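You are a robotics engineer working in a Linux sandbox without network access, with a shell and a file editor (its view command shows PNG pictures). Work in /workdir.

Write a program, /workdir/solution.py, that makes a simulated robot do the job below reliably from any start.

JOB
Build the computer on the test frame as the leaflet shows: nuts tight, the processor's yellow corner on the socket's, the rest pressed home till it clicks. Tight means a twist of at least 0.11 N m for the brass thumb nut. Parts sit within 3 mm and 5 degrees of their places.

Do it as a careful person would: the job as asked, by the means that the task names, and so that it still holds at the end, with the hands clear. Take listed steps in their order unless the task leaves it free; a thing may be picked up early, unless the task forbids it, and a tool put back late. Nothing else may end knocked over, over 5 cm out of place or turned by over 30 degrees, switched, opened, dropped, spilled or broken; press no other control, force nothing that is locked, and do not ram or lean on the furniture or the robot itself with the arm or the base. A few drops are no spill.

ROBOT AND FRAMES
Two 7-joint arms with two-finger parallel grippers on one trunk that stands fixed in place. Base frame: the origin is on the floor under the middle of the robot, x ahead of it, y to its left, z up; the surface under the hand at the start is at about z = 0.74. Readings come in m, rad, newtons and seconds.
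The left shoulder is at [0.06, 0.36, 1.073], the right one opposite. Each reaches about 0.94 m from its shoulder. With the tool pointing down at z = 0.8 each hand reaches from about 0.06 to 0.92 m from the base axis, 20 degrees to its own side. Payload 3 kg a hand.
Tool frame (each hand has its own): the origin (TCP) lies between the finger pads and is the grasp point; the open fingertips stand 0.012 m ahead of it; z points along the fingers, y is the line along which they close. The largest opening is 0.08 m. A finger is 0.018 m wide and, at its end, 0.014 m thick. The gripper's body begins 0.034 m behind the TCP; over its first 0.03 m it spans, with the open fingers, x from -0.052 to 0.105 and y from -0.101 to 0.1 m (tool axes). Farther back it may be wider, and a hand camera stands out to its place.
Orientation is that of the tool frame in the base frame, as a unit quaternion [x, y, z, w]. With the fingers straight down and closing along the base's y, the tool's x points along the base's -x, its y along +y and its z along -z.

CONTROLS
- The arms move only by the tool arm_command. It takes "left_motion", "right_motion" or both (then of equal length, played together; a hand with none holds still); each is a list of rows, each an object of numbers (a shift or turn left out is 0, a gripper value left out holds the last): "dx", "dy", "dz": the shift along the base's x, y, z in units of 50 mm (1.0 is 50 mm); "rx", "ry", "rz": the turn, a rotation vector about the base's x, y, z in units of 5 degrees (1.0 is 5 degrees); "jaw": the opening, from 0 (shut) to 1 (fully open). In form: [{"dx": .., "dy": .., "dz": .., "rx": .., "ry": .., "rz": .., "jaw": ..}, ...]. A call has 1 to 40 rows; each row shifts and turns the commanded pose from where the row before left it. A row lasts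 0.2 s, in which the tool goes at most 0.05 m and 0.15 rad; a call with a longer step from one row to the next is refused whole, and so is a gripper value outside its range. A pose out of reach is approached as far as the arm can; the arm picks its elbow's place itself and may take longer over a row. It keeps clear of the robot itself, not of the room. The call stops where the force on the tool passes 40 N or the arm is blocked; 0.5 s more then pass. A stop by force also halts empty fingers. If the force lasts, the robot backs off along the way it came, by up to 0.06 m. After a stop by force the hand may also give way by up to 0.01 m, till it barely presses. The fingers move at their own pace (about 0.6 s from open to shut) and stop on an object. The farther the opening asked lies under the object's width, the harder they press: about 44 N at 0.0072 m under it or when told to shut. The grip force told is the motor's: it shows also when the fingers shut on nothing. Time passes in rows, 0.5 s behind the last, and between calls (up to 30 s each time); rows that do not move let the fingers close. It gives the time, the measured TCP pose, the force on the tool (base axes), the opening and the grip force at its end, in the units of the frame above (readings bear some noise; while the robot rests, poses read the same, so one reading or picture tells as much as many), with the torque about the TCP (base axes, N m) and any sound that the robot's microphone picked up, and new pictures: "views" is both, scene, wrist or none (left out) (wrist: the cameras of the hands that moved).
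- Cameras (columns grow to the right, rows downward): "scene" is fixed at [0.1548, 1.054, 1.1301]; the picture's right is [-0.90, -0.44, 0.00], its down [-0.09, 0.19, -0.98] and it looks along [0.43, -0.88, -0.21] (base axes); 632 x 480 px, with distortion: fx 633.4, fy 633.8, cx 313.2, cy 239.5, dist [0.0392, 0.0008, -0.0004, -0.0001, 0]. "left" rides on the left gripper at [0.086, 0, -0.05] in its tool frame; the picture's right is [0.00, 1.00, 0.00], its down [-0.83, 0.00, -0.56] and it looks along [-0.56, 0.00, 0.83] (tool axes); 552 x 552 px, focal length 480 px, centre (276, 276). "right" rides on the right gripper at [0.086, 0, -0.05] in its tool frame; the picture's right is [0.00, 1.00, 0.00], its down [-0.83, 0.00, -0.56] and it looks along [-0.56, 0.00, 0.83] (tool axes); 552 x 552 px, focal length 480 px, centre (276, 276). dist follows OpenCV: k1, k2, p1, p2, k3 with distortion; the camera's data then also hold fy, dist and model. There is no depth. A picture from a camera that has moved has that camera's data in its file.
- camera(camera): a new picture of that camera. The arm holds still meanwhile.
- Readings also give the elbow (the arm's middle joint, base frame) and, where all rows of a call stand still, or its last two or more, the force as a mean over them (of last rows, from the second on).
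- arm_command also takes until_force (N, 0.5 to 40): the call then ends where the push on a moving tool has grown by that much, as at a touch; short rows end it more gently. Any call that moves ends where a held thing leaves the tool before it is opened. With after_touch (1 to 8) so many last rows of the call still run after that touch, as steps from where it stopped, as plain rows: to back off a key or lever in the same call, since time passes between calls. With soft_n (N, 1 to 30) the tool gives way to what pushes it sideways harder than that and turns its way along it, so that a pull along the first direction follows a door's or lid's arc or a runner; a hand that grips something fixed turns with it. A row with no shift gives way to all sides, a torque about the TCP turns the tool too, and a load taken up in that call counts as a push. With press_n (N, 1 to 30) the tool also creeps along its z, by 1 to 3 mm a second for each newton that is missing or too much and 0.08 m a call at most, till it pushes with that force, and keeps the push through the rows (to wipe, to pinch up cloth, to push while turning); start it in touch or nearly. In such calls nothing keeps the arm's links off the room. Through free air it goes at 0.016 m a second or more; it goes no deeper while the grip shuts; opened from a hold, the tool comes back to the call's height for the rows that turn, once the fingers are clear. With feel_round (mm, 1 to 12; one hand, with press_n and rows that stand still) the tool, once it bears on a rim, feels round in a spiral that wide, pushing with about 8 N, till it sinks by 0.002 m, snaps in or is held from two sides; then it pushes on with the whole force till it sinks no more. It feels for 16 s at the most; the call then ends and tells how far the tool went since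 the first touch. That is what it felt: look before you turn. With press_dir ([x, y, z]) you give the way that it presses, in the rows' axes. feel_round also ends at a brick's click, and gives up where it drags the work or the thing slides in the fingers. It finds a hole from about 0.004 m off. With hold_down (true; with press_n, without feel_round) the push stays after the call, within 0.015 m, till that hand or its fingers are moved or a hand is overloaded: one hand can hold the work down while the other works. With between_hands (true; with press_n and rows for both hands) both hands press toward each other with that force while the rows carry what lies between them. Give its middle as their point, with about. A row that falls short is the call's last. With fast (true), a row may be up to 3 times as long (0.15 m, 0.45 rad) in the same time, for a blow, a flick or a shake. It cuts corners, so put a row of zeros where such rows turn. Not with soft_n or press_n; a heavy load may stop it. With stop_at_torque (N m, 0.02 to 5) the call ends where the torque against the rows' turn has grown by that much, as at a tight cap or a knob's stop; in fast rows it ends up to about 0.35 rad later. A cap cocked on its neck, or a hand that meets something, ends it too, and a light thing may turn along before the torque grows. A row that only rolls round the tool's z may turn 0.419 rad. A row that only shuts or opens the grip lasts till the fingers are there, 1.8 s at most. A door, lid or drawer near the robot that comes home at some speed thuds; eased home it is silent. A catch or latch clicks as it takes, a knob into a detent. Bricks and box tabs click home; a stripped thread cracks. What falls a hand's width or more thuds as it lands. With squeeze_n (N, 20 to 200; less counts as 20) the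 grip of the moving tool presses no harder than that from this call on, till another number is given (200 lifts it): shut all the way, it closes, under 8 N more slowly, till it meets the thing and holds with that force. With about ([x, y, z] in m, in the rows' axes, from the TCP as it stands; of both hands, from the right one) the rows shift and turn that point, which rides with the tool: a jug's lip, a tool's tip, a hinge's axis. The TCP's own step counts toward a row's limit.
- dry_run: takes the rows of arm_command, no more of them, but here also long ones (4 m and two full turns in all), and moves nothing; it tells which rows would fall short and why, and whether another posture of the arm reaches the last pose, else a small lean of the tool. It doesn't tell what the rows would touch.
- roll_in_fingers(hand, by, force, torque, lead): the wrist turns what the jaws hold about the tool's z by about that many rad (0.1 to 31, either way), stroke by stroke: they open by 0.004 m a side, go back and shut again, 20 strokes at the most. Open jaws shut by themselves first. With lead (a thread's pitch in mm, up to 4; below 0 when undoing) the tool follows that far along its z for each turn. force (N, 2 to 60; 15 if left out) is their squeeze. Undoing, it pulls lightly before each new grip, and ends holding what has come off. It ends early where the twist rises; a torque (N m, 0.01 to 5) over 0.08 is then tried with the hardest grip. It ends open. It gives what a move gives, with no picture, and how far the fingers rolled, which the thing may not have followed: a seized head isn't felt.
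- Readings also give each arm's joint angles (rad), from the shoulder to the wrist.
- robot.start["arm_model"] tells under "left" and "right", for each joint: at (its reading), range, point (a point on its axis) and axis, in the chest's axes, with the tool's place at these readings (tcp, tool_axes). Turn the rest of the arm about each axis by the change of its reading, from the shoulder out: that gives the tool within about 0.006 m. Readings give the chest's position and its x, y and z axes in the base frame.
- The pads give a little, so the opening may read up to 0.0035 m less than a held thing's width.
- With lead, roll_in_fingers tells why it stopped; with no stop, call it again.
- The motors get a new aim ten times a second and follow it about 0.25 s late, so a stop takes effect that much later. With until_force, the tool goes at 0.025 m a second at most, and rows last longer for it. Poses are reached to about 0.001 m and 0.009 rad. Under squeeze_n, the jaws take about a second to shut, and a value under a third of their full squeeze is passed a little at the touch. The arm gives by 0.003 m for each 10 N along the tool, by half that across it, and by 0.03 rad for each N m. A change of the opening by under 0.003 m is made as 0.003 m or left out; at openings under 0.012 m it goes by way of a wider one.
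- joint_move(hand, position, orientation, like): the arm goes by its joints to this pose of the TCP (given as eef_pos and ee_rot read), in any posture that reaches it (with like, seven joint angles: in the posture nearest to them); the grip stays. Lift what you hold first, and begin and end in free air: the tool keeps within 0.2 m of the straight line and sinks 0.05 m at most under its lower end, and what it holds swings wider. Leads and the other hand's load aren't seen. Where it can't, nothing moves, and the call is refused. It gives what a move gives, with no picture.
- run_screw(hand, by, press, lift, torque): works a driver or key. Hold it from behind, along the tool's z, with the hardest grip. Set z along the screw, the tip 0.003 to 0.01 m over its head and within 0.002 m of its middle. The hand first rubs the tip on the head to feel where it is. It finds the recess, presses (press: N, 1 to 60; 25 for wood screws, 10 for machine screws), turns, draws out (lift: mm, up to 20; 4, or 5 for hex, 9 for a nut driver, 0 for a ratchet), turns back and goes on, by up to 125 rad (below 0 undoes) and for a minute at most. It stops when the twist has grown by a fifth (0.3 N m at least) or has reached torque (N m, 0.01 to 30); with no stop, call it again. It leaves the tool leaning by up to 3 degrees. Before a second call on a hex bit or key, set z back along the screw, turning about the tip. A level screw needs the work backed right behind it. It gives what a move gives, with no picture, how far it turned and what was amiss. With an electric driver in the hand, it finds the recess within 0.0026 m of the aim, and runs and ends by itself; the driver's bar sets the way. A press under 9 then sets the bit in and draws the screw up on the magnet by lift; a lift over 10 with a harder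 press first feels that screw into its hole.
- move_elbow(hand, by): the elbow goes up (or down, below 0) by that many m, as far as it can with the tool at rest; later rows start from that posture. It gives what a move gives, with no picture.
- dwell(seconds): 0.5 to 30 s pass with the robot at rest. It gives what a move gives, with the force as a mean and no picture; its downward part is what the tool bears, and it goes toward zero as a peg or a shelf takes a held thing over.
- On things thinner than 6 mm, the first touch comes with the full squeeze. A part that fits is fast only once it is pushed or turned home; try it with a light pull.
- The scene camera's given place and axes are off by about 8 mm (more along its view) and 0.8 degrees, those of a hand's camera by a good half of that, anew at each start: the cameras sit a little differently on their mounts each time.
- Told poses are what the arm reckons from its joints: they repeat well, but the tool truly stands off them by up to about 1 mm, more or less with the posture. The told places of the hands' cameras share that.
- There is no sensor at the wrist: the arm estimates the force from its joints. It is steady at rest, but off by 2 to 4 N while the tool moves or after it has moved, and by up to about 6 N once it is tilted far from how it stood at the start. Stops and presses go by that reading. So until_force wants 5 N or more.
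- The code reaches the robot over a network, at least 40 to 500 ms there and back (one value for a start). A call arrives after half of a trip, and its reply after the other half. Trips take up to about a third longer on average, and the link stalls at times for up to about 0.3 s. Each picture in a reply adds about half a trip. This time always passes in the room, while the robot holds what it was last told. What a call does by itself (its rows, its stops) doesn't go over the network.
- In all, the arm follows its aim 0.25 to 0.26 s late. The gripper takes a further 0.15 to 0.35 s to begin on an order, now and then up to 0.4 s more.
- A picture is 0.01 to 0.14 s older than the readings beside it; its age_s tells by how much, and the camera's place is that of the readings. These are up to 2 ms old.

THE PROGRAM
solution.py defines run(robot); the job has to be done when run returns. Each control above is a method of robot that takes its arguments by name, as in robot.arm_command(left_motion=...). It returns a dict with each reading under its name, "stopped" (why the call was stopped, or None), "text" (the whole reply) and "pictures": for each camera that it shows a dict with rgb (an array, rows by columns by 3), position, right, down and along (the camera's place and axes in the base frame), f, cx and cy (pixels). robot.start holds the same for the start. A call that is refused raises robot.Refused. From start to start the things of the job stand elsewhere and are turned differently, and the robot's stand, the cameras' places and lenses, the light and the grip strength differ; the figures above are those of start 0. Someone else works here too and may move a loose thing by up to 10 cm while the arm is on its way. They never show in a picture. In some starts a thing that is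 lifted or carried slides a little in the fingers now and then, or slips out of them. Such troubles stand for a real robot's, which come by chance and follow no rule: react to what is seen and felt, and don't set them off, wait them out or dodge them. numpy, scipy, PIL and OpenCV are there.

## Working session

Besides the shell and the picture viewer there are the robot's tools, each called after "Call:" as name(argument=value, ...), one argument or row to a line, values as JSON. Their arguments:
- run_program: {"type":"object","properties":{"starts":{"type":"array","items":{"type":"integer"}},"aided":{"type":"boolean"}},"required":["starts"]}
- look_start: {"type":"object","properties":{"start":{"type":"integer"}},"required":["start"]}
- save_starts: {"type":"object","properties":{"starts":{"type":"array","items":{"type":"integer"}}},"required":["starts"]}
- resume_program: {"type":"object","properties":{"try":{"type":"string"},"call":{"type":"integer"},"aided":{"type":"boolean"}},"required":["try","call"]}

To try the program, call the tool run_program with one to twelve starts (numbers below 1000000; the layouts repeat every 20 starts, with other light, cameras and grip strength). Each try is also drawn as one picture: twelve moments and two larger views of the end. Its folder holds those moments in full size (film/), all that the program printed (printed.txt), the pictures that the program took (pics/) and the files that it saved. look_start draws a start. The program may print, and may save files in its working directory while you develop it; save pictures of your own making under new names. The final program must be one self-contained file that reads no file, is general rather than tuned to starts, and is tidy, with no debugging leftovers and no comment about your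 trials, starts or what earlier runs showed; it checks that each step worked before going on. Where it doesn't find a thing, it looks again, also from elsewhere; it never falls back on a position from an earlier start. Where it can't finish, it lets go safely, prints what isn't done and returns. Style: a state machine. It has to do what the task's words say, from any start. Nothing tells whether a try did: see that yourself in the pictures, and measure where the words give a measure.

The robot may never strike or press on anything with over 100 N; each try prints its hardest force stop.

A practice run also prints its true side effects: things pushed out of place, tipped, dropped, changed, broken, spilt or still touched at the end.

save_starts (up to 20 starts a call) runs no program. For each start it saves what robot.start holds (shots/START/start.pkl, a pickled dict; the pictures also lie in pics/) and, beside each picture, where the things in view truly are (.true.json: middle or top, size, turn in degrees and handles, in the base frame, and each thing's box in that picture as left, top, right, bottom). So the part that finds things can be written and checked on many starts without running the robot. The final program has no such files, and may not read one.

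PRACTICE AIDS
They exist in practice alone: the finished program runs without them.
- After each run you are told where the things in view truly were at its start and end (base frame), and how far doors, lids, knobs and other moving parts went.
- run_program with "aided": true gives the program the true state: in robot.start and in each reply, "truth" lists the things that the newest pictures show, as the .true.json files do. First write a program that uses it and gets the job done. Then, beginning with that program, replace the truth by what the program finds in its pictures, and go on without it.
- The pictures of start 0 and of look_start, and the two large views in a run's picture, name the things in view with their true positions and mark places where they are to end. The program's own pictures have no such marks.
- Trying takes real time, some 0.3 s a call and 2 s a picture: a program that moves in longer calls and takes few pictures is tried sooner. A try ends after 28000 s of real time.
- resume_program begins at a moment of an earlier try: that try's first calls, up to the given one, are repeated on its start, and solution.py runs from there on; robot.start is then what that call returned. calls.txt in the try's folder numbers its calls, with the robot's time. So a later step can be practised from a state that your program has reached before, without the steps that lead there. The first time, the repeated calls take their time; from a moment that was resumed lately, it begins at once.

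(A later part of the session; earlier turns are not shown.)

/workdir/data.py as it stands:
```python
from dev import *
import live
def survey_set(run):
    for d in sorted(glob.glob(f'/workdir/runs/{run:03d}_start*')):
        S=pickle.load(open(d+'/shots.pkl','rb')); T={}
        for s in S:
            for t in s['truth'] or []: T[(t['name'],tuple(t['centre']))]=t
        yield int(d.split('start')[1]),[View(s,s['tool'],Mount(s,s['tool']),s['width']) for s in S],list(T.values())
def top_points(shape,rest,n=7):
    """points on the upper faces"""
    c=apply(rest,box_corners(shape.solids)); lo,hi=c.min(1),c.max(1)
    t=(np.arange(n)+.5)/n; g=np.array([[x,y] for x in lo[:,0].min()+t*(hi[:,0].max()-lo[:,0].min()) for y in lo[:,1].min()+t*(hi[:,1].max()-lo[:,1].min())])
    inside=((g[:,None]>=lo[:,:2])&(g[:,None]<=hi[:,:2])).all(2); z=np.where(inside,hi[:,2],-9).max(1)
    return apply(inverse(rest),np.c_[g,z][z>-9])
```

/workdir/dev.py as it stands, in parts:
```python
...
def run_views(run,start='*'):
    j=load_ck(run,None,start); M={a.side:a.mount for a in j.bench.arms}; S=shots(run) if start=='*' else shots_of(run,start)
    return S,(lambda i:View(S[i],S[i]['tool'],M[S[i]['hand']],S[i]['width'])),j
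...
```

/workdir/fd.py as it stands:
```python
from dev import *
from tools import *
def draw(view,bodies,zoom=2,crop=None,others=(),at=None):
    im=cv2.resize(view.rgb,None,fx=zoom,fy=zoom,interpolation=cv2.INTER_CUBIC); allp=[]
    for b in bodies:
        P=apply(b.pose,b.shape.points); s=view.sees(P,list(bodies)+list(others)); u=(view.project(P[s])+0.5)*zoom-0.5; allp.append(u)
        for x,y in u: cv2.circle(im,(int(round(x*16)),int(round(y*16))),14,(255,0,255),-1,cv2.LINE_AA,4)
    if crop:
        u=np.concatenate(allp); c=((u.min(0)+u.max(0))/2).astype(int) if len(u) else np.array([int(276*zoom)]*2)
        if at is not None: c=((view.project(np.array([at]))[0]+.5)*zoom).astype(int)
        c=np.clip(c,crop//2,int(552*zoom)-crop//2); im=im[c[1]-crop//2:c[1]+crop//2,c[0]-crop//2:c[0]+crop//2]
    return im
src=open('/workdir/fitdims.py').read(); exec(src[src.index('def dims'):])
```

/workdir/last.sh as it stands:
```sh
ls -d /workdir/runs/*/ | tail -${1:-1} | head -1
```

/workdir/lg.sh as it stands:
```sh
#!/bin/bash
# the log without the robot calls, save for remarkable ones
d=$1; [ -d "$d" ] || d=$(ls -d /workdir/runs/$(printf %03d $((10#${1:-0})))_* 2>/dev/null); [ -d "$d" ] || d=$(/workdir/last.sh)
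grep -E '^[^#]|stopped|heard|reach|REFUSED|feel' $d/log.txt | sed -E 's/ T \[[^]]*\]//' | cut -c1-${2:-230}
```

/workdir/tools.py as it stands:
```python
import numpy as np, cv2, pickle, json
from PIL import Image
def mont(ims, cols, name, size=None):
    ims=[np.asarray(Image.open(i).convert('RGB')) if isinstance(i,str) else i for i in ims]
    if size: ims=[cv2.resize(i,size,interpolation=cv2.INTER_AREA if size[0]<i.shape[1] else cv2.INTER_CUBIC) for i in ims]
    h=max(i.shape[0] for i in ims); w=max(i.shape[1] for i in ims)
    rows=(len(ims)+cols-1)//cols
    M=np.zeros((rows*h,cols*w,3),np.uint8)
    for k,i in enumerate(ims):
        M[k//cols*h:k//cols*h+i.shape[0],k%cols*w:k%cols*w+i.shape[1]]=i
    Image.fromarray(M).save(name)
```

```bash
cd /workdir; sed -i 's/^d=\$1; \[ -d "\$d" \] ||.*/d=$1/' lg.sh; cat > ll.sh <<'E'
#!/bin/bash
/workdir/lg.sh /workdir/runs/$(printf %03d $((10#$1)))_start$2 ${W:-250} | grep -v 'settled\|detect\|calibrated\|track_down\|follow \|elbow\|measure_base\|examine .* 1v' | sed -E 's/the commanded pose is now.*//; s/\.00//g; s/ real [0-9]+//; s/ 0\.[0-9]s$//'
E
./ll.sh 36 62 | grep -v 'examine\|held\|grip' | cut -c1-260 | sed -n '12,140p'
```

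```text
!! TROUBLE inspect the mainboard sits too high
== recover:mainboard try 1 call 77
== inspect:mainboard try 1 call 80
!! TROUBLE inspect the mainboard sits too high
== recover:mainboard try 2 call 84
== find:mainboard try 2 call 84
== pick:mainboard try 2 call 87
    plan mainboard 0.54 left hold -73.30 0 29 / 90 0 0 open 36.0 yaw 18 | none | 0.34 left hold -73.30 0 29 / 90 0 0 open 36.0 yaw 19
== insert:mainboard try 2 call 100
    on seat mainboard -0.15 0.05 1.91 / 0.17 -0.03 0.10 0.52
== inspect:mainboard try 2 call 116
    on seat mainboard -0.14 -0.28 1.23 / 0.31 0.03 0.07 0.65
== choose:mainboard try 2 call 121
== find:processor try 0 call 121
    track 3 [[673. 475. 760.] t153 0.25] [[673. 475. 760.] t153 0.25] [[734. 430. 776.] t134 0.18] [[605. 169. 760.] t60 0.13] [[605. 169. 760.] t60 0.12] [[503. 477. 729.] t115 0.10] 155s [([0.501, -0.275, 0.755], 0)]
    track 6 [[605. 473. 730.] t126 0.18] [[626. 471. 732.] t124 0.18] [[674. 475. 759.] t154 0.17] [[674. 475. 759.] t154 0.17] [[651. 468. 731.] t118 0.15] [[634. 469. 731.] t118 0.14] 32s [([0.501, -0.275, 0.755], 0)]
    track 3 [[ 500. -276.  756.] t2 0.43] [[ 500. -276.  753.] t179 0.29] [[ 702. -313.  798.] t126 0.18] [[ 694. -278.  789.] t92 0.10] [[ 474. -378.  761.] t95 0.06] [[ 707. -277.  781.] t90 0.05] 128s [([0.501, -0.275, 0.755], 0)]
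    track 6 [[ 501. -276.  755.] t2 0.52] [[ 500. -276.  752.] t178 0.25] [[ 500. -276.  752.] t178 0.25] [[ 500. -276.  752.] t178 0.25] [[ 500. -276.  752.] t178 0.25] [[ 437. -217.  751.] t166 0.22] 26s [([0.501, -0.275, 0.755], 0)]
== pick:processor try 0 call 171
    plan processor 0.42 right hold 0 0 12.40 / 180 0 0 open 49.4 yaw 83 | none | 1.22 right hold 0 0 12.40 / 180 0 0 open 49.4 yaw 109
== insert:processor try 0 call 186
!! TROUBLE insert TEST DROP
== recover:processor try 1 call 188
== find:processor try 1 call 188
    track 3 [[571.   7. 775.] t18 0.69] [[597.  21. 807.] t120 0.31] [[600.  24. 775.] t146 0.28] [[603.  27. 769.] t159 0.28] [[595.  22. 812.] t121 0.21] 108s [([0.571, 08, 0.774], 19)]
    track 6 [[571.   7. 775.] t18 0.67] [[520.   9. 768.] t117 0.23] [[520.   9. 768.] t117 0.23] [[542.  34. 773.] t169 0.21] [[542.  10. 785.] t121 0.19] [[542.  10. 785.] t121 0.19] 25s [([0.571, 08, 0.774], 19)]
== pick:processor try 1 call 204
    plan processor 2.85 right hold 16.75 0 11.70 / 180 -46 0 open 50.4 yaw 112 | none | none
== set_aside:processor try 1 call 214
    on seat processor -213.90 21.45 -18.56 / 3.77 -18.07 -0.88 0.51
== find:processor try 2 call 220
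    track 3 [[610. 153. 735.] t54 0.17] [[507. 132. 755.] t118 0.17] [[612. 152. 733.] t54 0.15] [[483. 116. 739.] t122 0.14] [[588. 162. 761.] t122 0.13] [[483. 116. 738.] t122 0.13] 106s [([0.555, 0.275, 0.746], 0)]
    track 3 [[570. 144. 742.] t61 0.18] [[526. 135. 752.] t67 0.18] [[613. 166. 753.] t66 0.17] [[502. 128. 751.] t117 0.17] [[576. 145. 741.] t58 0.16] 101s [([0.555, 0.275, 0.746], 0)]
    track 3 [[556. 275. 749.] t1 0.28] [[634. 463. 742.] t97 0.21] [[479. 478. 744.] t119 0.19] [[628. 464. 742.] t100 0.17] [[568. 471. 731.] t98 0.16] [[478. 479. 735.] t125 0.13] 101s [([0.555, 0.275, 0.746], 0)]
    track 6 [[556. 274. 744.] t179 0.20] [[556. 274. 744.] t179 0.20] [[556. 274. 744.] t179 0.20] [[556. 274. 744.] t179 0.20] [[556. 274. 747.] t0 0.14] [[556. 274. 747.] t0 0.13] 19s [([0.555, 0.275, 0.746], 0)]
    track 6 [[597. 468. 737.] t110 0.24] [[597. 468. 737.] t110 0.24] [[597. 468. 737.] t110 0.24] [[603. 468. 737.] t110 0.24] [[613. 467. 737.] t111 0.23] [[613. 467. 737.] t111 0.23] 22s [([0.555, 0.275, 0.746], 0)]
    track 3 [[555. 273. 748.] t1 0.83] [[629. 124. 767.] t175 0.38] [[626. 123. 771.] t156 0.37] [[555. 273. 748.] t1 0.27] [[588.  96. 782.] t121 0.22] [[588.  96. 782.] t121 0.22] 111s [([0.555, 0.275, 0.746], 0)]
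    track 6 [[555. 274. 747.] t1 0.53] [[555. 274. 743.] t179 0.17] [[555. 274. 743.] t179 0.17] [[555. 274. 743.] t179 0.17] [[555. 274. 743.] t179 0.17] [[555. 274. 747.] t1 0.13] 46s [([0.555, 0.275, 0.746], 0)]
== pick:processor try 2 call 279
    plan processor 1.92 left hold 0 0 13.47 / 0 0 0 open 50.4 yaw -68 | none | none
== set_aside:processor try 2 call 289
    on seat processor -217.51 21.65 -22.93 / 2.82 0.16 -0.01 0.68
== find:processor try 3 call 294
    track 3 [[563. 144. 746.] t61 0.24] [[597. 160. 755.] t64 0.22] [[492. 126. 754.] t118 0.20] [[563. 139. 734.] t63 0.16] [[517. 132. 755.] t59 0.16] [[608. 157. 738.] t125 0.14] 138s [([0.553, 0.279, 0.746], 0)]
    track 6 [[607. 156. 738.] t79 0.22] [[607. 156. 738.] t79 0.21] [[617. 160. 738.] t81 0.16] [[613. 158. 738.] t80 0.15] [[612. 160. 736.] t92 0.14] [[609. 157. 724.] t91 0.13] 42s [([0.553, 0.279, 0.746], 0)]
    track 6 [[620. 163. 733.] t90 0.13] [[622. 163. 727.] t89 0.11] [[619. 162. 727.] t89 0.10] [[616. 161. 730.] t90 0.10] [[622. 163. 735.] t89 0.10] [[621. 160. 734.] t88 0.06] 28s [([0.553, 0.279, 0.746], 0)]
    track 3 [[610. 153. 736.] t54 0.16] [[496. 130. 758.] t120 0.15] [[493. 129. 758.] t120 0.14] [[561. 144. 742.] t123 0.13] [[603. 165. 757.] t118 0.13] [[554. 153. 764.] t122 0.12] 135s [([0.553, 0.279, 0.746], 0)]
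    track 3 [[554. 279. 748.] t1 0.29] [[633. 464. 746.] t103 0.26] [[660. 462. 746.] t102 0.25] [[599. 466. 746.] t104 0.25] [[528. 470. 745.] t102 0.23] [[590. 464. 751.] t95 0.18] 146s [([0.553, 0.279, 0.746], 0)]
    track 6 [[580. 472. 739.] t121 0.19] [[580. 472. 739.] t121 0.19] [[580. 472. 739.] t121 0.19] [[580. 472. 739.] t121 0.19] [[575. 472. 739.] t118 0.19] [[589. 471. 739.] t120 0.18] 23s [([0.553, 0.279, 0.746], 0)]
    track 6 [[608. 468. 738.] t113 0.22] [[608. 468. 738.] t112 0.22] [[606. 468. 737.] t111 0.22] [[602. 468. 737.] t112 0.22] [[592. 469. 738.] t112 0.20] [[579. 471. 738.] t118 0.19] 24s [([0.553, 0.279, 0.746], 0)]
    track 6 [[554. 278. 744.] t179 0.20] [[554. 278. 744.] t179 0.20] [[554. 278. 744.] t179 0.20] [[554. 278. 744.] t179 0.20] [[554. 278. 747.] t0 0.20] [[554. 278. 747.] t0 0.15] 26s [([0.553, 0.279, 0.746], 0)]
    track 3 [[552. 277. 749.] t1 0.83] [[552. 277. 749.] t1 0.54] [[629. 123. 767.] t178 0.39] [[629. 123. 767.] t177 0.38] [[504.  81. 766.] t177 0.30] [[504.  81. 766.] t177 0.30] 119s [([0.553, 0.279, 0.746], 0)]
    track 6 [[553. 278. 747.] t1 0.51] [[553. 278. 747.] t1 0.25] [[553. 278. 743.] t179 0.17] [[553. 278. 743.] t179 0.17] [[553. 278. 743.] t179 0.16] [[553. 278. 743.] t179 0.16] 23s [([0.553, 0.279, 0.746], 0)]
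== pick:processor try 3 call 373
#384 t=1448 l arm_ motion=9 _force=7 | 553.6 278.1 756.6 ypr -67.7 0.1 0.2 F [-0.2, -1.1, 1.6] w 49.0/0 stopped in row 9 (left hand): the force on the tool changed by as much as was asked; the commanded pose now lies on the row's line, as far along a
    plan processor 1.38 left hold 0 0 12.40 / 0 0 0 open 49.4 yaw -68 | none | 1.15 left hold 0 0 12.40 / 0 0 0 open 49.4 yaw -71
== insert:processor try 3 call 387
    insert base 3v 0.61/0.47 @ 588.53 39.21 765.91 / -71.14 0.01 -0.07 d 0.27 -0.01 -0.12 / -0.01 0.07 0.01
    on seat processor 0.17 0.22 -0.60 / -0 0.07 0.03 0.69
== inspect:processor try 3 call 398
    inspect base 2v 0.62/0.61 @ 588.33 39.14 765.83 / -71.08 0.09 -0.10 d -0.20 -0.07 -0.07 / 0.06 0.12 0.07
    on seat processor 0.54 0.28 -0.43 / 0.12 0.03 0 0.65
== choose:processor try 3 call 404
== find:heat sink try 0 call 404
== pick:heat sink try 0 call 407
    plan heat sink 0.24 right hold 0 0 26 / 180 0 0 open 66.6 yaw 83 | none | 0.41 right hold 0 0 26 / 180 0 0 open 66.6 yaw 109
== insert:heat sink try 0 call 422
!! TROUBLE insert TEST DROP
== recover:heat sink try 1 call 428
== find:heat sink try 1 call 428
    track 3 [[ 521. -201.  796.] t1 0.53] [[ 528. -196.  781.] t76 0.38] [[ 508. -203.  815.] t124 0.27] [[ 500. -207.  822.] t123 0.25] [[ 541. -186.  778.] t72 0.23] [[ 535. -228.  833.] t90 0.13] 33s [([0.522, -0.2, 0.796], 0)]
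    track 6 [[ 521. -201.  796.] t1 0.51] [[ 528. -195.  781.] t77 0.34] [[ 531. -203.  780.] t93 0.34] [[ 517. -196.  795.] t1 0.34] [[ 525. -202.  785.] t137 0.25] [[ 522. -201.  795.] t175 0.24] 26s [([0.522, -0.2, 0.796], 0)]
== pick:heat sink try 1 call 445
    plan heat sink 0.26 right hold 0 0 26 / 90 0 0 open 66.6 yaw 41 | none | 0.55 right hold 0 0 26 / 90 0 0 open 66.6 yaw 109
== insert:heat sink try 1 call 461
    insert base 3v 0.59/0.49 @ 588.24 40.49 764.98 / -71.30 0.02 -0.05 d -0.21 0.01 0.09 / 0.01 0.06 0.02
    on seat heat sink 0.02 0.76 6.65 / 89.66 0.06 -0.10 0.4
#476 t=1696 r arm_ motion=3 ress_n=8 ss_dir=[0, 0, -1] _round=3 | 601.4 63.5 802.2 ypr 108.4 0.6 -0.4 F [0.1, -1.5, 0.0] w 53.8/44 the right tool went since the first touch: [-019, -034, -04] stopped in row 3 (right hand): it sank and bears 
    on seat heat sink 3.06 -2.07 2.55 / 90.08 -0.69 -0.56 0.4
== inspect:heat sink try 1 call 478
    inspect base 2v 0.62/0.61 @ 587.11 39.08 765.08 / -71.43 0.13 -0.04 d -1.13 -1.41 0.10 / 0.11 0.08 -0.13
    on seat heat sink 0.79 0.18 1.71 / 90.04 -0.29 -0.25 0.52
== push:heat sink try 1 call 483
#497 t=1727 r arm_ motion=2 views=none | 602.8 64.8 816.5 ypr 108.6 -0.1 -0.1 F [1.3, -2.7, 3.0] w 3.5/4 heard: snap stopped in row 2 (right hand): the force on the tool passed its limit at 40 N (the readings are from after the stop); the commanded p
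== inspect:heat sink try 1 call 498
    inspect base 2v 0.58/0.57 @ 587.46 39.64 765.01 / -71.48 0.09 -0.07 d 0.35 0.56 -0.07 / 0.07 0.09 -0.04
    on seat heat sink 0.43 0.14 0.30 / 89.94 -0.09 -0.02 0.55
== choose:heat sink try 1 call 503
== find:fan try 0 call 503
    track 3 [[699. 220. 767.] t54 0.04] [[710. 217. 769.] t79 0.02] [[674. 243. 828.] t104 0.02] [[607. 241. 828.] t95 0.01] [[654. 265. 817.] t64 0.01] [[719. 463. 724.] t90 0.01] 43s [([0.581, -0.361, 0.751], 0)]
    track 3 [[ 707. -251.  787.] t61 0.17] [[ 707. -254.  787.] t61 0.15] [[ 581. -357.  751.] t2 0.12] [[ 580. -358.  753.] t29 0.10] [[ 703. -194.  797.] t62 0.08] [[ 717. -188.  784.] t60 0.08] 46s [([0.581, -0.361, 0.751], 0)]
    track 3 [[611.  74. 779.] t175 0.03] [[622.  77. 771.] t172 0.02] [[622.  40. 787.] t89 0] [[624.  62. 754.] t155 0] [[564.  -1. 803.] t93 0] [[623.  66. 742.] t0 0] 43s [([0.581, -0.361, 0.751], 0)]
    track 3 [[485. 218. 727.] t87 0.25] [[470. 219. 727.] t87 0.20] [[586. 169. 818.] t121 0.07] [[576. 146. 802.] t121 0.07] [[578. 173. 829.] t60 0.06] [[405. 180. 741.] t179 0.02] 47s [([0.581, -0.361, 0.751], 0)]
    track 6 [[484. 218. 727.] t87 0.17] [[480. 218. 727.] t87 0.17] [[474. 218. 727.] t87 0.16] [[469. 219. 728.] t87 0.14] [[470. 203. 727.] t91 0.06] [[470. 219. 723.] t87 0.05] 24s [([0.581, -0.361, 0.751], 0)]
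    track 3 [[563.  48. 841.] t60 0.10] [[ 489. -157.  743.] t6 0.10] [[ 485. -196.  752.] t17 0.09] [[ 478. -172.  815.] t6 0.08] [[561.  32. 849.] t121 0.07] [[584.  31. 813.] t88 0.07] 34s [([0.581, -0.361, 0.751], 0)]
== pick:fan try 0 call 561
    plan fan 0.48 right hold 0 0 22.50 / 90 0 0 open 62.0 yaw -7 | none | 0.56 right hold 0 0 22.50 / 90 0 0 open 62.0 yaw 19
== insert:fan try 0 call 576
!! TROUBLE insert TEST DROP
== recover:fan try 1 call 582
== find:fan try 1 call 582
    track 3 [[ 581. -200.  769.] t90 0.22] [[ 581. -200.  769.] t90 0.20] [[ 700. -255.  789.] t120 0.17] [[ 540. -193.  766.] t33 0.13] [[ 531. -194.  753.] t31 0.13] [[ 560. -134.  736.] t86 0.11] 33s [([0.581, -0.2, 0.769], 90)]
    track 6 [[ 581. -200.  769.] t90 0.23] [[ 581. -200.  769.] t90 0.18] [[ 544. -194.  760.] t28 0.15] [[ 527. -192.  760.] t28 0.15] [[ 519. -191.  760.] t28 0.14] [[ 510. -190.  760.] t28 0.13] 20s [([0.581, -0.2, 0.769], 90)]
    track 3 [[617.  83. 765.] t165 0] [[601.  64. 763.] t177 0] [[611.  98. 724.] t0 0] [[603.  68. 801.] t3 0] [[597.  48. 816.] t8 0] 34s [([0.581, -0.2, 0.769], 90)]
    track 3 [[ 581. -200.  767.] t90 0.34] [[ 705. -255.  789.] t55 0.17] [[ 581. -203.  759.] t17 0.17] [[ 702. -259.  792.] t125 0.15] [[ 582. -218.  791.] t25 0.11] [[ 581. -221.  800.] t62 0.10] 35s [([0.581, -0.2, 0.769], 90)]
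    track 6 [[ 581. -200.  768.] t90 0.36] [[ 581. -200.  768.] t90 0.30] [[ 543. -194.  757.] t29 0.15] [[ 573. -199.  769.] t92 0.12] [[ 529. -195.  758.] t31 0.12] [[ 584. -200.  769.] t89 0.11] 15s [([0.581, -0.2, 0.769], 90)]
== pick:fan try 1 call 627
    plan fan 1.21 right hold -17.35 0 0.62 / 180 -70 180 open 63.0 yaw 83 | 0.33 left hold 0 0 21 / 90 0 0 open 62.0 yaw -180 | 0.91 left hold 0 0 21 / 90 0 0 open 62.0 yaw -162
== hand_over:fan try 1 call 646
== insert:fan try 1 call 662
    insert base 3v 0.63/0.60 @ 587.93 38.14 765.78 / -71.39 0.04 0.08 d 0.16 -0.16 0.24 / 0.06 -0.07 -0.04
    on seat fan -0.63 0.01 0.49 / 179.98 -0.16 -0.07 0.65
== inspect:fan try 1 call 678
    inspect base 2v 0.59/0.55 @ 587.59 38.31 765.90 / -71.38 0.18 0.01 d -0.34 0.17 0.12 / 0.17 0.05 0.01
    on seat fan -0.39 -0.05 0.12 / 179.99 -0.11 0.06 0.57
== push:fan try 1 call 684
#695 t=2442 l arm_ motion=2 views=none | 602.8 65.2 831.8 ypr -161.2 0.0 0.0 F [0.8, -0.6, 0.8] w 0.0/4 stopped in row 2 (left hand): the force on the tool passed its limit at 40 N (the readings are from after the stop); 
!! TROUBLE push the fan does not click
== recover:fan try 2 call 696
== find:fan try 2 call 696
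    track 3 [[603.  64. 812.] t180 0.61] [[603.  64. 812.] t1 0.62] [[613.  36. 797.] t88 0.16] [[597.  59. 846.] t61 0.10] [[584.  52. 856.] t58 0.07] [[604.  57. 765.] t178 0.05] 40s [([0.603, 0.065, 0.812], 180)]
    track 6 [[603.  64. 812.] t180 0.60] [[603.  64. 812.] t0 0.65] [[603.  62. 810.] t168 0.29] [[604.  64. 823.] t29 0.29] [[599.  63. 814.] t171 0.27] [[601.  71. 825.] t29 0.23] 19s [([0.603, 0.065, 0.812], 180)]
== pick:fan try 2 call 713
    plan fan 1.34 right hold 6 0 -6.12 / 0 -30 180 open 63.0 yaw 109 | 0.30 left hold 0 0 22.50 / -90 0 0 open 62.0 yaw -180 | 0.87 left hold 0 0 22.50 / -90 0 0 open 62.0 yaw -161
== hand_over:fan try 2 call 730
== insert:fan try 2 call 747
#749 t=2629 l move by=0.3 | 603.7 64.2 878.6 ypr -161.0 0.5 -0.0 F [0.6, 0.8, -1.5] w 48.6/44 left hand out of reach, approached as far as the arm can: row 1
    insert base 3v 0.62/0.60 @ 588.52 38.16 765.62 / -71.34 0.04 0.09 d 0.20 0.18 -0.20 / 0.07 -0.07 -0.02
    on seat fan 0.65 0.18 4.50 / 0.06 0.05 0.11 0.66
```

```bash
cd /workdir; grep -E 'detect (proc|fan|comp)|^== (find|survey)|shot .* (survey|find)' runs/036_start62/log.txt | cut -c1-200 | head -50; grep -h 'on seat mainboard' runs/03[0-6]*/log.txt | awk '{print $6}' | tr '\n' ' '
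```

```text
== survey:mainboard try 0 real 0 call 0
#3 shot 0 left survey:mainboard
    detect component tray [] 0.3s
#7 shot 1 right survey:mainboard
    detect component tray [] 0.3s
#9 shot 2 right survey:mainboard
    detect component tray [('591.08 -282.68 740.00 / -97.76 0.00 0.00', 0.71), ('585.97 -265.84 740.00 / -7.72 0.00 0.00', 0.51)] 0.3s
#12 shot 3 left survey:mainboard
#14 shot 4 right survey:mainboard
    detect component tray [] 0.6s
    detect processor [] 0.5s
    detect fan [] 0.3s
#16 shot 5 left survey:mainboard
== find:mainboard try 0 real 47 call 16
#18 shot 6 left find:mainboard
== find:mainboard try 0 real 105 call 38
#40 shot 15 left find:mainboard
== find:mainboard try 2 real 194 call 84
#87 shot 28 left find:mainboard
== find:processor try 0 real 266 call 121
#124 shot 38 left find:processor
    detect processor [] 0.5s
#126 shot 39 left find:processor
#128 shot 40 left find:processor
#130 shot 41 left find:processor
#132 shot 42 left find:processor
#135 shot 43 left find:processor
#137 shot 44 left find:processor
#139 shot 45 right find:processor
    detect processor [] 1.1s
#141 shot 46 right find:processor
#144 shot 47 right find:processor
#147 shot 48 right find:processor
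#149 shot 49 right find:processor
#151 shot 50 right find:processor
#154 shot 51 right find:processor
#157 shot 52 right find:processor
#160 shot 53 right find:processor
#162 shot 54 right find:processor
#164 shot 55 right find:processor
#166 shot 56 right find:processor
#169 shot 57 right find:processor
#171 shot 58 right find:processor
== find:processor try 1 real 796 call 188
#191 shot 64 right find:processor
    detect processor [] 0.7s
#193 shot 65 right find:processor
#195 shot 66 right find:processor
#197 shot 67 right find:processor
#199 shot 68 right find:processor
0.76 0.32 1.13 0.33 1.78 1.00 10.80 0.69 -0.33 1.20 1.05 1.00 1.19 0.75 0.25 2.04 0.44 1.18 1.06 5.83 0.96 0.59 0.33 1.51 0.98 4.62 1.03 9.17 0.69 0.88 0.97 0.46 0.79 0.25 1.70 1.19 0.36 0.98 1.26 4.48 1.91 1.23 1.49 1.14 
```

```bash
cd /workdir; cat > t.py <<'E'
from fd import *
S,V,j=run_views(36,62)
tags=[(i,s['hand'],s['tag']) for i,s in enumerate(S) if 'find:proc' in s['tag']]
print([t[:2] for t in tags][20:60])
ims=[V(i).rgb for i in (4,45,46,51,5,38,79,88)]
mont(ims,4,'v.png',(480,480))
E
OMP_NUM_THREADS=1 python3 t.py
```

```text
[(58, 'right'), (64, 'right'), (65, 'right'), (66, 'right'), (67, 'right'), (68, 'right'), (69, 'right'), (70, 'right'), (74, 'left'), (75, 'left'), (76, 'left'), (77, 'left'), (78, 'left'), (79, 'left'), (80, 'left'), (81, 'left'), (82, 'left'), (83, 'left'), (84, 'left'), (85, 'left'), (86, 'left'), (87, 'left'), (88, 'left'), (89, 'left'), (90, 'left'), (91, 'left'), (92, 'left'), (93, 'left'), (94, 'left'), (95, 'left'), (96, 'left'), (97, 'left'), (98, 'left'), (102, 'left'), (103, 'left'), (104, 'left'), (105, 'left'), (106, 'left'), (107, 'left'), (108, 'left')]
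```

View /workdir/v.png

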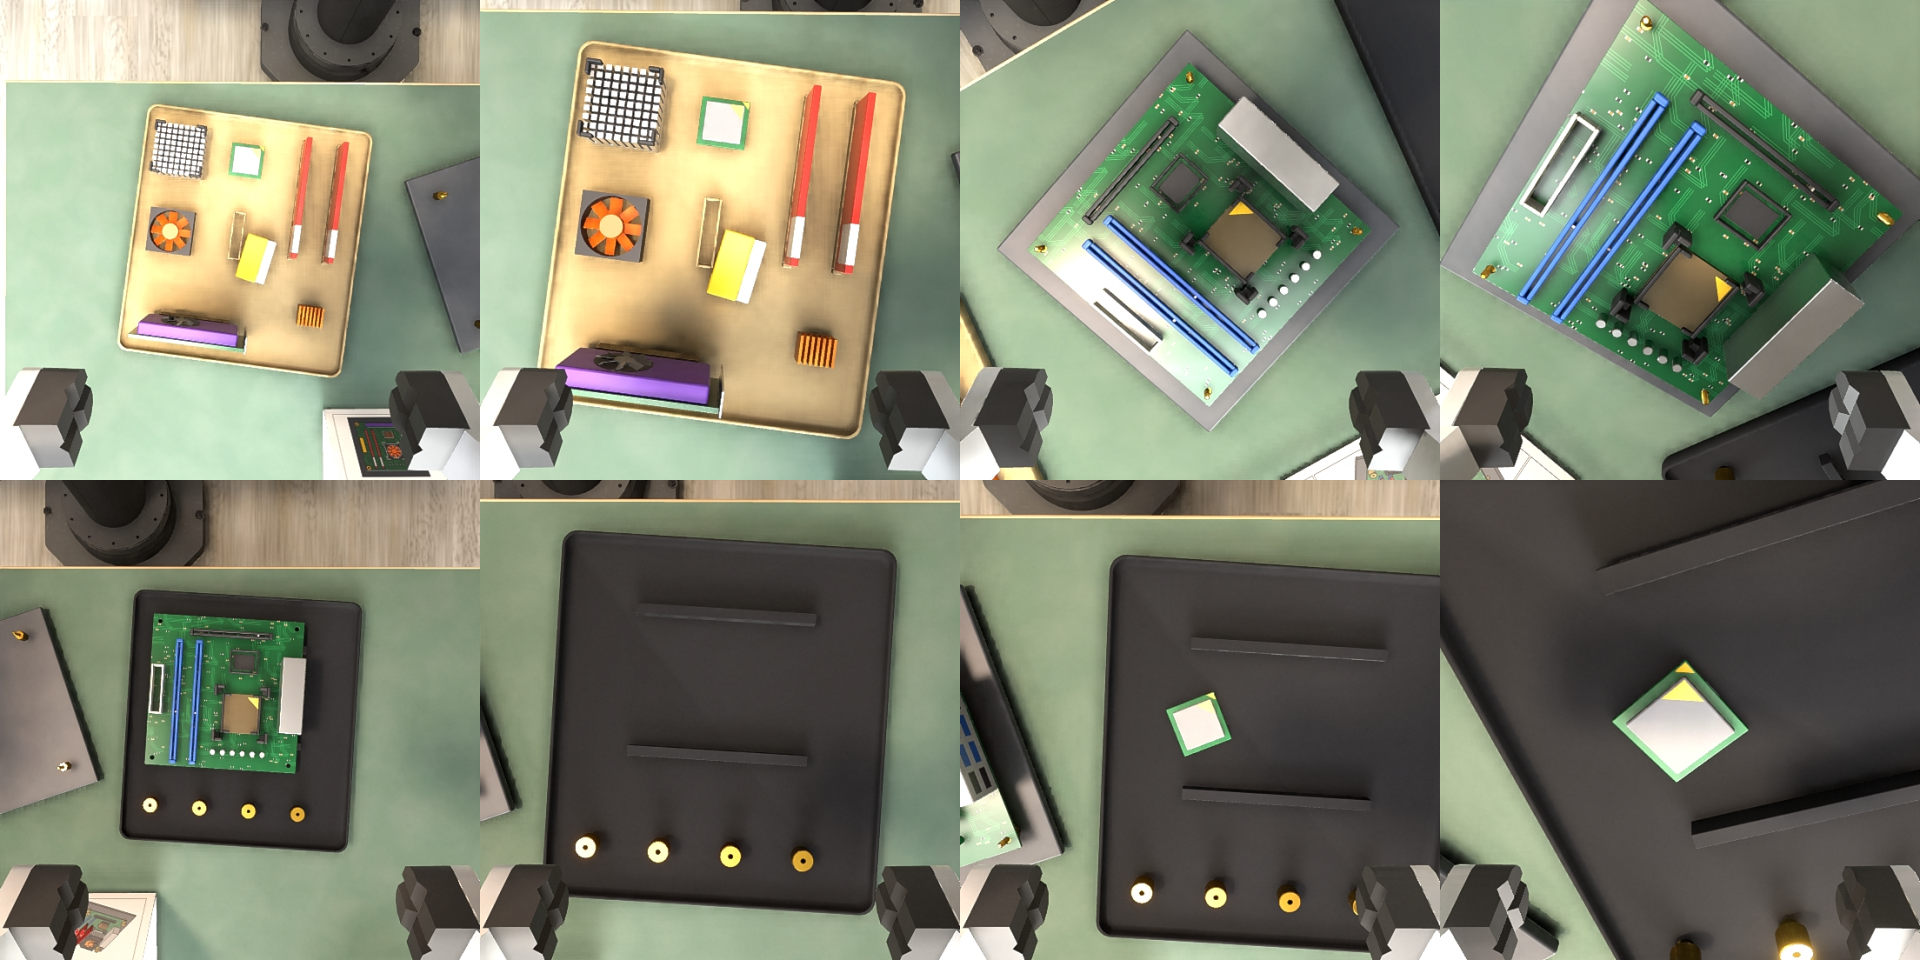

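```bash
cd /workdir; ls shots | tr '\n' ' '; du -sh shots runs; df -h . | tail -1; cat td.py | head -60; cat truth.py | head -30
```

```text
0 1 10 11 12 13 14 15 16 17 18 19 2 3 4 5 6 7 8 9 79M	shots
11G	runs
/dev/vda        252G   13G   69G  16% /
import sys; sys.path.insert(0,'/workdir')
from data import *
cv2.setNumThreads(1)
FP=[]
def right(k,f,G):
    return [i for i,Ts in enumerate(G) for p in Ts if np.linalg.norm(Body(k.shape,p).middle-f.middle)<.022 and (k is NUT or np.degrees(np.arccos(np.clip(p[:3,2]@f.pose[:3,2],-1,1)))<10 and (abs(f.pose[2,2])<.3 or abs(wrap(heading(p[:3,0])-heading(f.pose[:3,0]),360/k.turns))<4))]
def evaluate(sets,kinds):
    R={k.name:dict(hit=[],miss=[],fp=[]) for k in kinds}
    for st,views,T in sets:
        for vi,v in enumerate(views):
            A=likeliest([f for k in kinds for f in detect(k,v,.74,[])],lambda k:max(1,len(k.seats)))
            for k in kinds:
                r=R[k.name]; G=live.truth_poses(k,T); used=set()
                for f in A:
                    if f.kind is not k: continue
                    ok=right(k,f,G); used|=set(ok)
                    if not ok and G: FP.append((float(f.score),k.name,v,f))
                    if ok or G: r['hit' if ok else 'fp'].append((round(float(f.score),2),st,vi))
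                for i,Ts in enumerate(G):
                    if i not in used and v.sees(Body(k.shape,Ts[0]).points).mean()>.85: r['miss'].append((st,vi))
    for n,r in R.items():
        h=np.array(r['hit']).reshape(-1,3)
        print(f"{n}: hit {len(h)}",np.percentile(h[:,0],[0,10,50]).round(2) if len(h) else '',f"miss {len(r['miss'])}",r['miss'][:6],f"fp {len(r['fp'])}",sorted(r['fp'],reverse=True)[:4])
if __name__=='__main__':
    part=int(sys.argv[2]); ks=PARTS+FURNITURE
    evaluate((s for s in survey_set(int(sys.argv[1])) if s[0]%2==part),ks)
    from fd import draw,mont
    ims=[]
    for s,n,v,f in sorted(FP,key=lambda x:-x[0])[:24]:
        r=int(np.clip(np.ptp(v.project(f.points),axis=0).max()*2*1.6,200,1104))//2*2
        im=cv2.resize(draw(v,[f],crop=r),(260,260),interpolation=cv2.INTER_AREA); cv2.putText(im,f'{n[:14]} {s:.2f}',(2,14),0,.5,(255,255,255)); ims.append(im)
    if ims: mont(ims,6,f'tmp/fp{part}.png')
from tools import *
import sys
def load(i):
    T=[]
    for c in ['scene','left','right']:
        for t in json.load(open(f'shots/{i}/pics/000_{c}.true.json'))['things']:
            if not any(u['name']==t['name'] and u['centre']==t['centre'] for u in T): T.append(t)
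    return T
if __name__=='__main__':
  for i in range(20):
    T=load(i)
    tr=[t for t in T if t['name'].startswith('beige')]
    bt=[t for t in T if t['name'].startswith('black')]
    print('--',i,[(t['name'][:5],t['centre'][:2],t['yaw']) for t in tr+bt], set(k for t in T for k in t)-{'name','centre','size','yaw','tilt','foot_top_z','box'})
    s=''
    for t in T:
        ref=bt if t['name'] in('mainboard','brass thumb nut') else tr
        if 'tray' in t['name'] or 'frame' in t['name'] or not ref: continue
        a=np.radians(ref[0]['yaw']); R=np.array([[np.cos(a),np.sin(a)],[-np.sin(a),np.cos(a)]])
        p=R@(np.array(t['centre'][:2])-ref[0]['centre'][:2])
        s+=f"{t['name'].split()[-1][:4]}({p[0]*1e3:.0f},{p[1]*1e3:.0f},{(t['yaw']-ref[0]['yaw']+180)%360-180:.0f},t{t['tilt']}) "
    print(s)
    print([t for t in T if 'yellow' in t['name']])
```

Call:
save_starts(
  starts=[100,101,102,103,104,105,106,107,108,109,110,111,112,113,114,115,116,117,118,119],
)

```text
shots/100: start.pkl, pics/000_scene.true.json, pics/000_right.true.json, pics/000_left.true.json
shots/101: start.pkl, pics/000_scene.true.json, pics/000_right.true.json, pics/000_left.true.json
shots/102: start.pkl, pics/000_scene.true.json, pics/000_right.true.json, pics/000_left.true.json
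shots/103: start.pkl, pics/000_scene.true.json, pics/000_right.true.json, pics/000_left.true.json
shots/104: start.pkl, pics/000_scene.true.json, pics/000_right.true.json, pics/000_left.true.json
shots/105: start.pkl, pics/000_scene.true.json, pics/000_right.true.json, pics/000_left.true.json
shots/106: start.pkl, pics/000_scene.true.json, pics/000_right.true.json, pics/000_left.true.json
shots/107: start.pkl, pics/000_scene.true.json, pics/000_right.true.json, pics/000_left.true.json
shots/108: start.pkl, pics/000_scene.true.json, pics/000_right.true.json, pics/000_left.true.json
shots/109: start.pkl, pics/000_scene.true.json, pics/000_right.true.json, pics/000_left.true.json
shots/110: start.pkl, pics/000_scene.true.json, pics/000_right.true.json, pics/000_left.true.json
shots/111: start.pkl, pics/000_scene.true.json, pics/000_right.true.json, pics/000_left.true.json
shots/112: start.pkl, pics/000_scene.true.json, pics/000_right.true.json, pics/000_left.true.json
shots/113: start.pkl, pics/000_scene.true.json, pics/000_right.true.json, pics/000_left.true.json
shots/114: start.pkl, pics/000_scene.true.json, pics/000_right.true.json, pics/000_left.true.json
shots/115: start.pkl, pics/000_scene.true.json, pics/000_right.true.json, pics/000_left.true.json
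shots/116: start.pkl, pics/000_scene.true.json, pics/000_right.true.json, pics/000_left.true.json
shots/117: start.pkl, pics/000_scene.true.json, pics/000_right.true.json, pics/000_left.true.json
shots/118: start.pkl, pics/000_scene.true.json, pics/000_right.true.json, pics/000_left.true.json
shots/119: start.pkl, pics/000_scene.true.json, pics/000_right.true.json, pics/000_left.true.json
```

Call:
save_starts(
  starts=[120,121,122,123,124,125,126,127,128,129,130,131,132,133,134,135,136,137,138,139],
)

```text
shots/120: start.pkl, pics/000_scene.true.json, pics/000_right.true.json, pics/000_left.true.json
shots/121: start.pkl, pics/000_scene.true.json, pics/000_right.true.json, pics/000_left.true.json
shots/122: start.pkl, pics/000_scene.true.json, pics/000_right.true.json, pics/000_left.true.json
shots/123: start.pkl, pics/000_scene.true.json, pics/000_right.true.json, pics/000_left.true.json
shots/124: start.pkl, pics/000_scene.true.json, pics/000_right.true.json, pics/000_left.true.json
shots/125: start.pkl, pics/000_scene.true.json, pics/000_right.true.json, pics/000_left.true.json
shots/126: start.pkl, pics/000_scene.true.json, pics/000_right.true.json, pics/000_left.true.json
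shots/127: start.pkl, pics/000_scene.true.json, pics/000_right.true.json, pics/000_left.true.json
shots/128: start.pkl, pics/000_scene.true.json, pics/000_right.true.json, pics/000_left.true.json
shots/129: start.pkl, pics/000_scene.true.json, pics/000_right.true.json, pics/000_left.true.json
shots/130: start.pkl, pics/000_scene.true.json, pics/000_right.true.json, pics/000_left.true.json
shots/131: start.pkl, pics/000_scene.true.json, pics/000_right.true.json, pics/000_left.true.json
shots/132: start.pkl, pics/000_scene.true.json, pics/000_right.true.json, pics/000_left.true.json
shots/133: start.pkl, pics/000_scene.true.json, pics/000_right.true.json, pics/000_left.true.json
shots/134: start.pkl, pics/000_scene.true.json, pics/000_right.true.json, pics/000_left.true.json
shots/135: start.pkl, pics/000_scene.true.json, pics/000_right.true.json, pics/000_left.true.json
shots/136: start.pkl, pics/000_scene.true.json, pics/000_right.true.json, pics/000_left.true.json
shots/137: start.pkl, pics/000_scene.true.json, pics/000_right.true.json, pics/000_left.true.json
shots/138: start.pkl, pics/000_scene.true.json, pics/000_right.true.json, pics/000_left.true.json
shots/139: start.pkl, pics/000_scene.true.json, pics/000_right.true.json, pics/000_left.true.json
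```

Call:
save_starts(
  starts=[140,141,142,143,144,145,146,147,148,149,150,151,152,153,154,155,156,157,158,159],
)

```text
shots/140: start.pkl, pics/000_scene.true.json, pics/000_right.true.json, pics/000_left.true.json
shots/141: start.pkl, pics/000_scene.true.json, pics/000_right.true.json, pics/000_left.true.json
shots/142: start.pkl, pics/000_scene.true.json, pics/000_right.true.json, pics/000_left.true.json
shots/143: start.pkl, pics/000_scene.true.json, pics/000_right.true.json, pics/000_left.true.json
shots/144: start.pkl, pics/000_scene.true.json, pics/000_right.true.json, pics/000_left.true.json
shots/145: start.pkl, pics/000_scene.true.json, pics/000_right.true.json, pics/000_left.true.json
shots/146: start.pkl, pics/000_scene.true.json, pics/000_right.true.json, pics/000_left.true.json
shots/147: start.pkl, pics/000_scene.true.json, pics/000_right.true.json, pics/000_left.true.json
shots/148: start.pkl, pics/000_scene.true.json, pics/000_right.true.json, pics/000_left.true.json
shots/149: start.pkl, pics/000_scene.true.json, pics/000_right.true.json, pics/000_left.true.json
shots/150: start.pkl, pics/000_scene.true.json, pics/000_right.true.json, pics/000_left.true.json
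shots/151: start.pkl, pics/000_scene.true.json, pics/000_right.true.json, pics/000_left.true.json
shots/152: start.pkl, pics/000_scene.true.json, pics/000_right.true.json, pics/000_left.true.json
shots/153: start.pkl, pics/000_scene.true.json, pics/000_right.true.json, pics/000_left.true.json
shots/154: start.pkl, pics/000_scene.true.json, pics/000_right.true.json, pics/000_left.true.json
shots/155: start.pkl, pics/000_scene.true.json, pics/000_right.true.json, pics/000_left.true.json
shots/156: start.pkl, pics/000_scene.true.json, pics/000_right.true.json, pics/000_left.true.json
shots/157: start.pkl, pics/000_scene.true.json, pics/000_right.true.json, pics/000_left.true.json
shots/158: start.pkl, pics/000_scene.true.json, pics/000_right.true.json, pics/000_left.true.json
shots/159: start.pkl, pics/000_scene.true.json, pics/000_right.true.json, pics/000_left.true.json
```

```bash
cd /workdir; cat data.py; cat > t.py <<'E'
from tools import *
ims=[]
for s in list(range(100,160)):
    im=np.asarray(Image.open(f'shots/{s}/pics/000_right.png').convert('RGB')).copy(); cv2.putText(im,str(s),(5,40),0,1.4,(255,0,0),3); ims.append(im)
mont(ims,10,'v.png',(200,200))
E
python3 t.py
```

```text
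from dev import *
import live
def survey_set(run):
    for d in sorted(glob.glob(f'/workdir/runs/{run:03d}_start*')):
        S=pickle.load(open(d+'/shots.pkl','rb')); T={}
        for s in S:
            for t in s['truth'] or []: T[(t['name'],tuple(t['centre']))]=t
        yield int(d.split('start')[1]),[View(s,s['tool'],Mount(s,s['tool']),s['width']) for s in S],list(T.values())
def top_points(shape,rest,n=7):
    """points on the upper faces"""
    c=apply(rest,box_corners(shape.solids)); lo,hi=c.min(1),c.max(1)
    t=(np.arange(n)+.5)/n; g=np.array([[x,y] for x in lo[:,0].min()+t*(hi[:,0].max()-lo[:,0].min()) for y in lo[:,1].min()+t*(hi[:,1].max()-lo[:,1].min())])
    inside=((g[:,None]>=lo[:,:2])&(g[:,None]<=hi[:,:2])).all(2); z=np.where(inside,hi[:,2],-9).max(1)
    return apply(inverse(rest),np.c_[g,z][z>-9])
```

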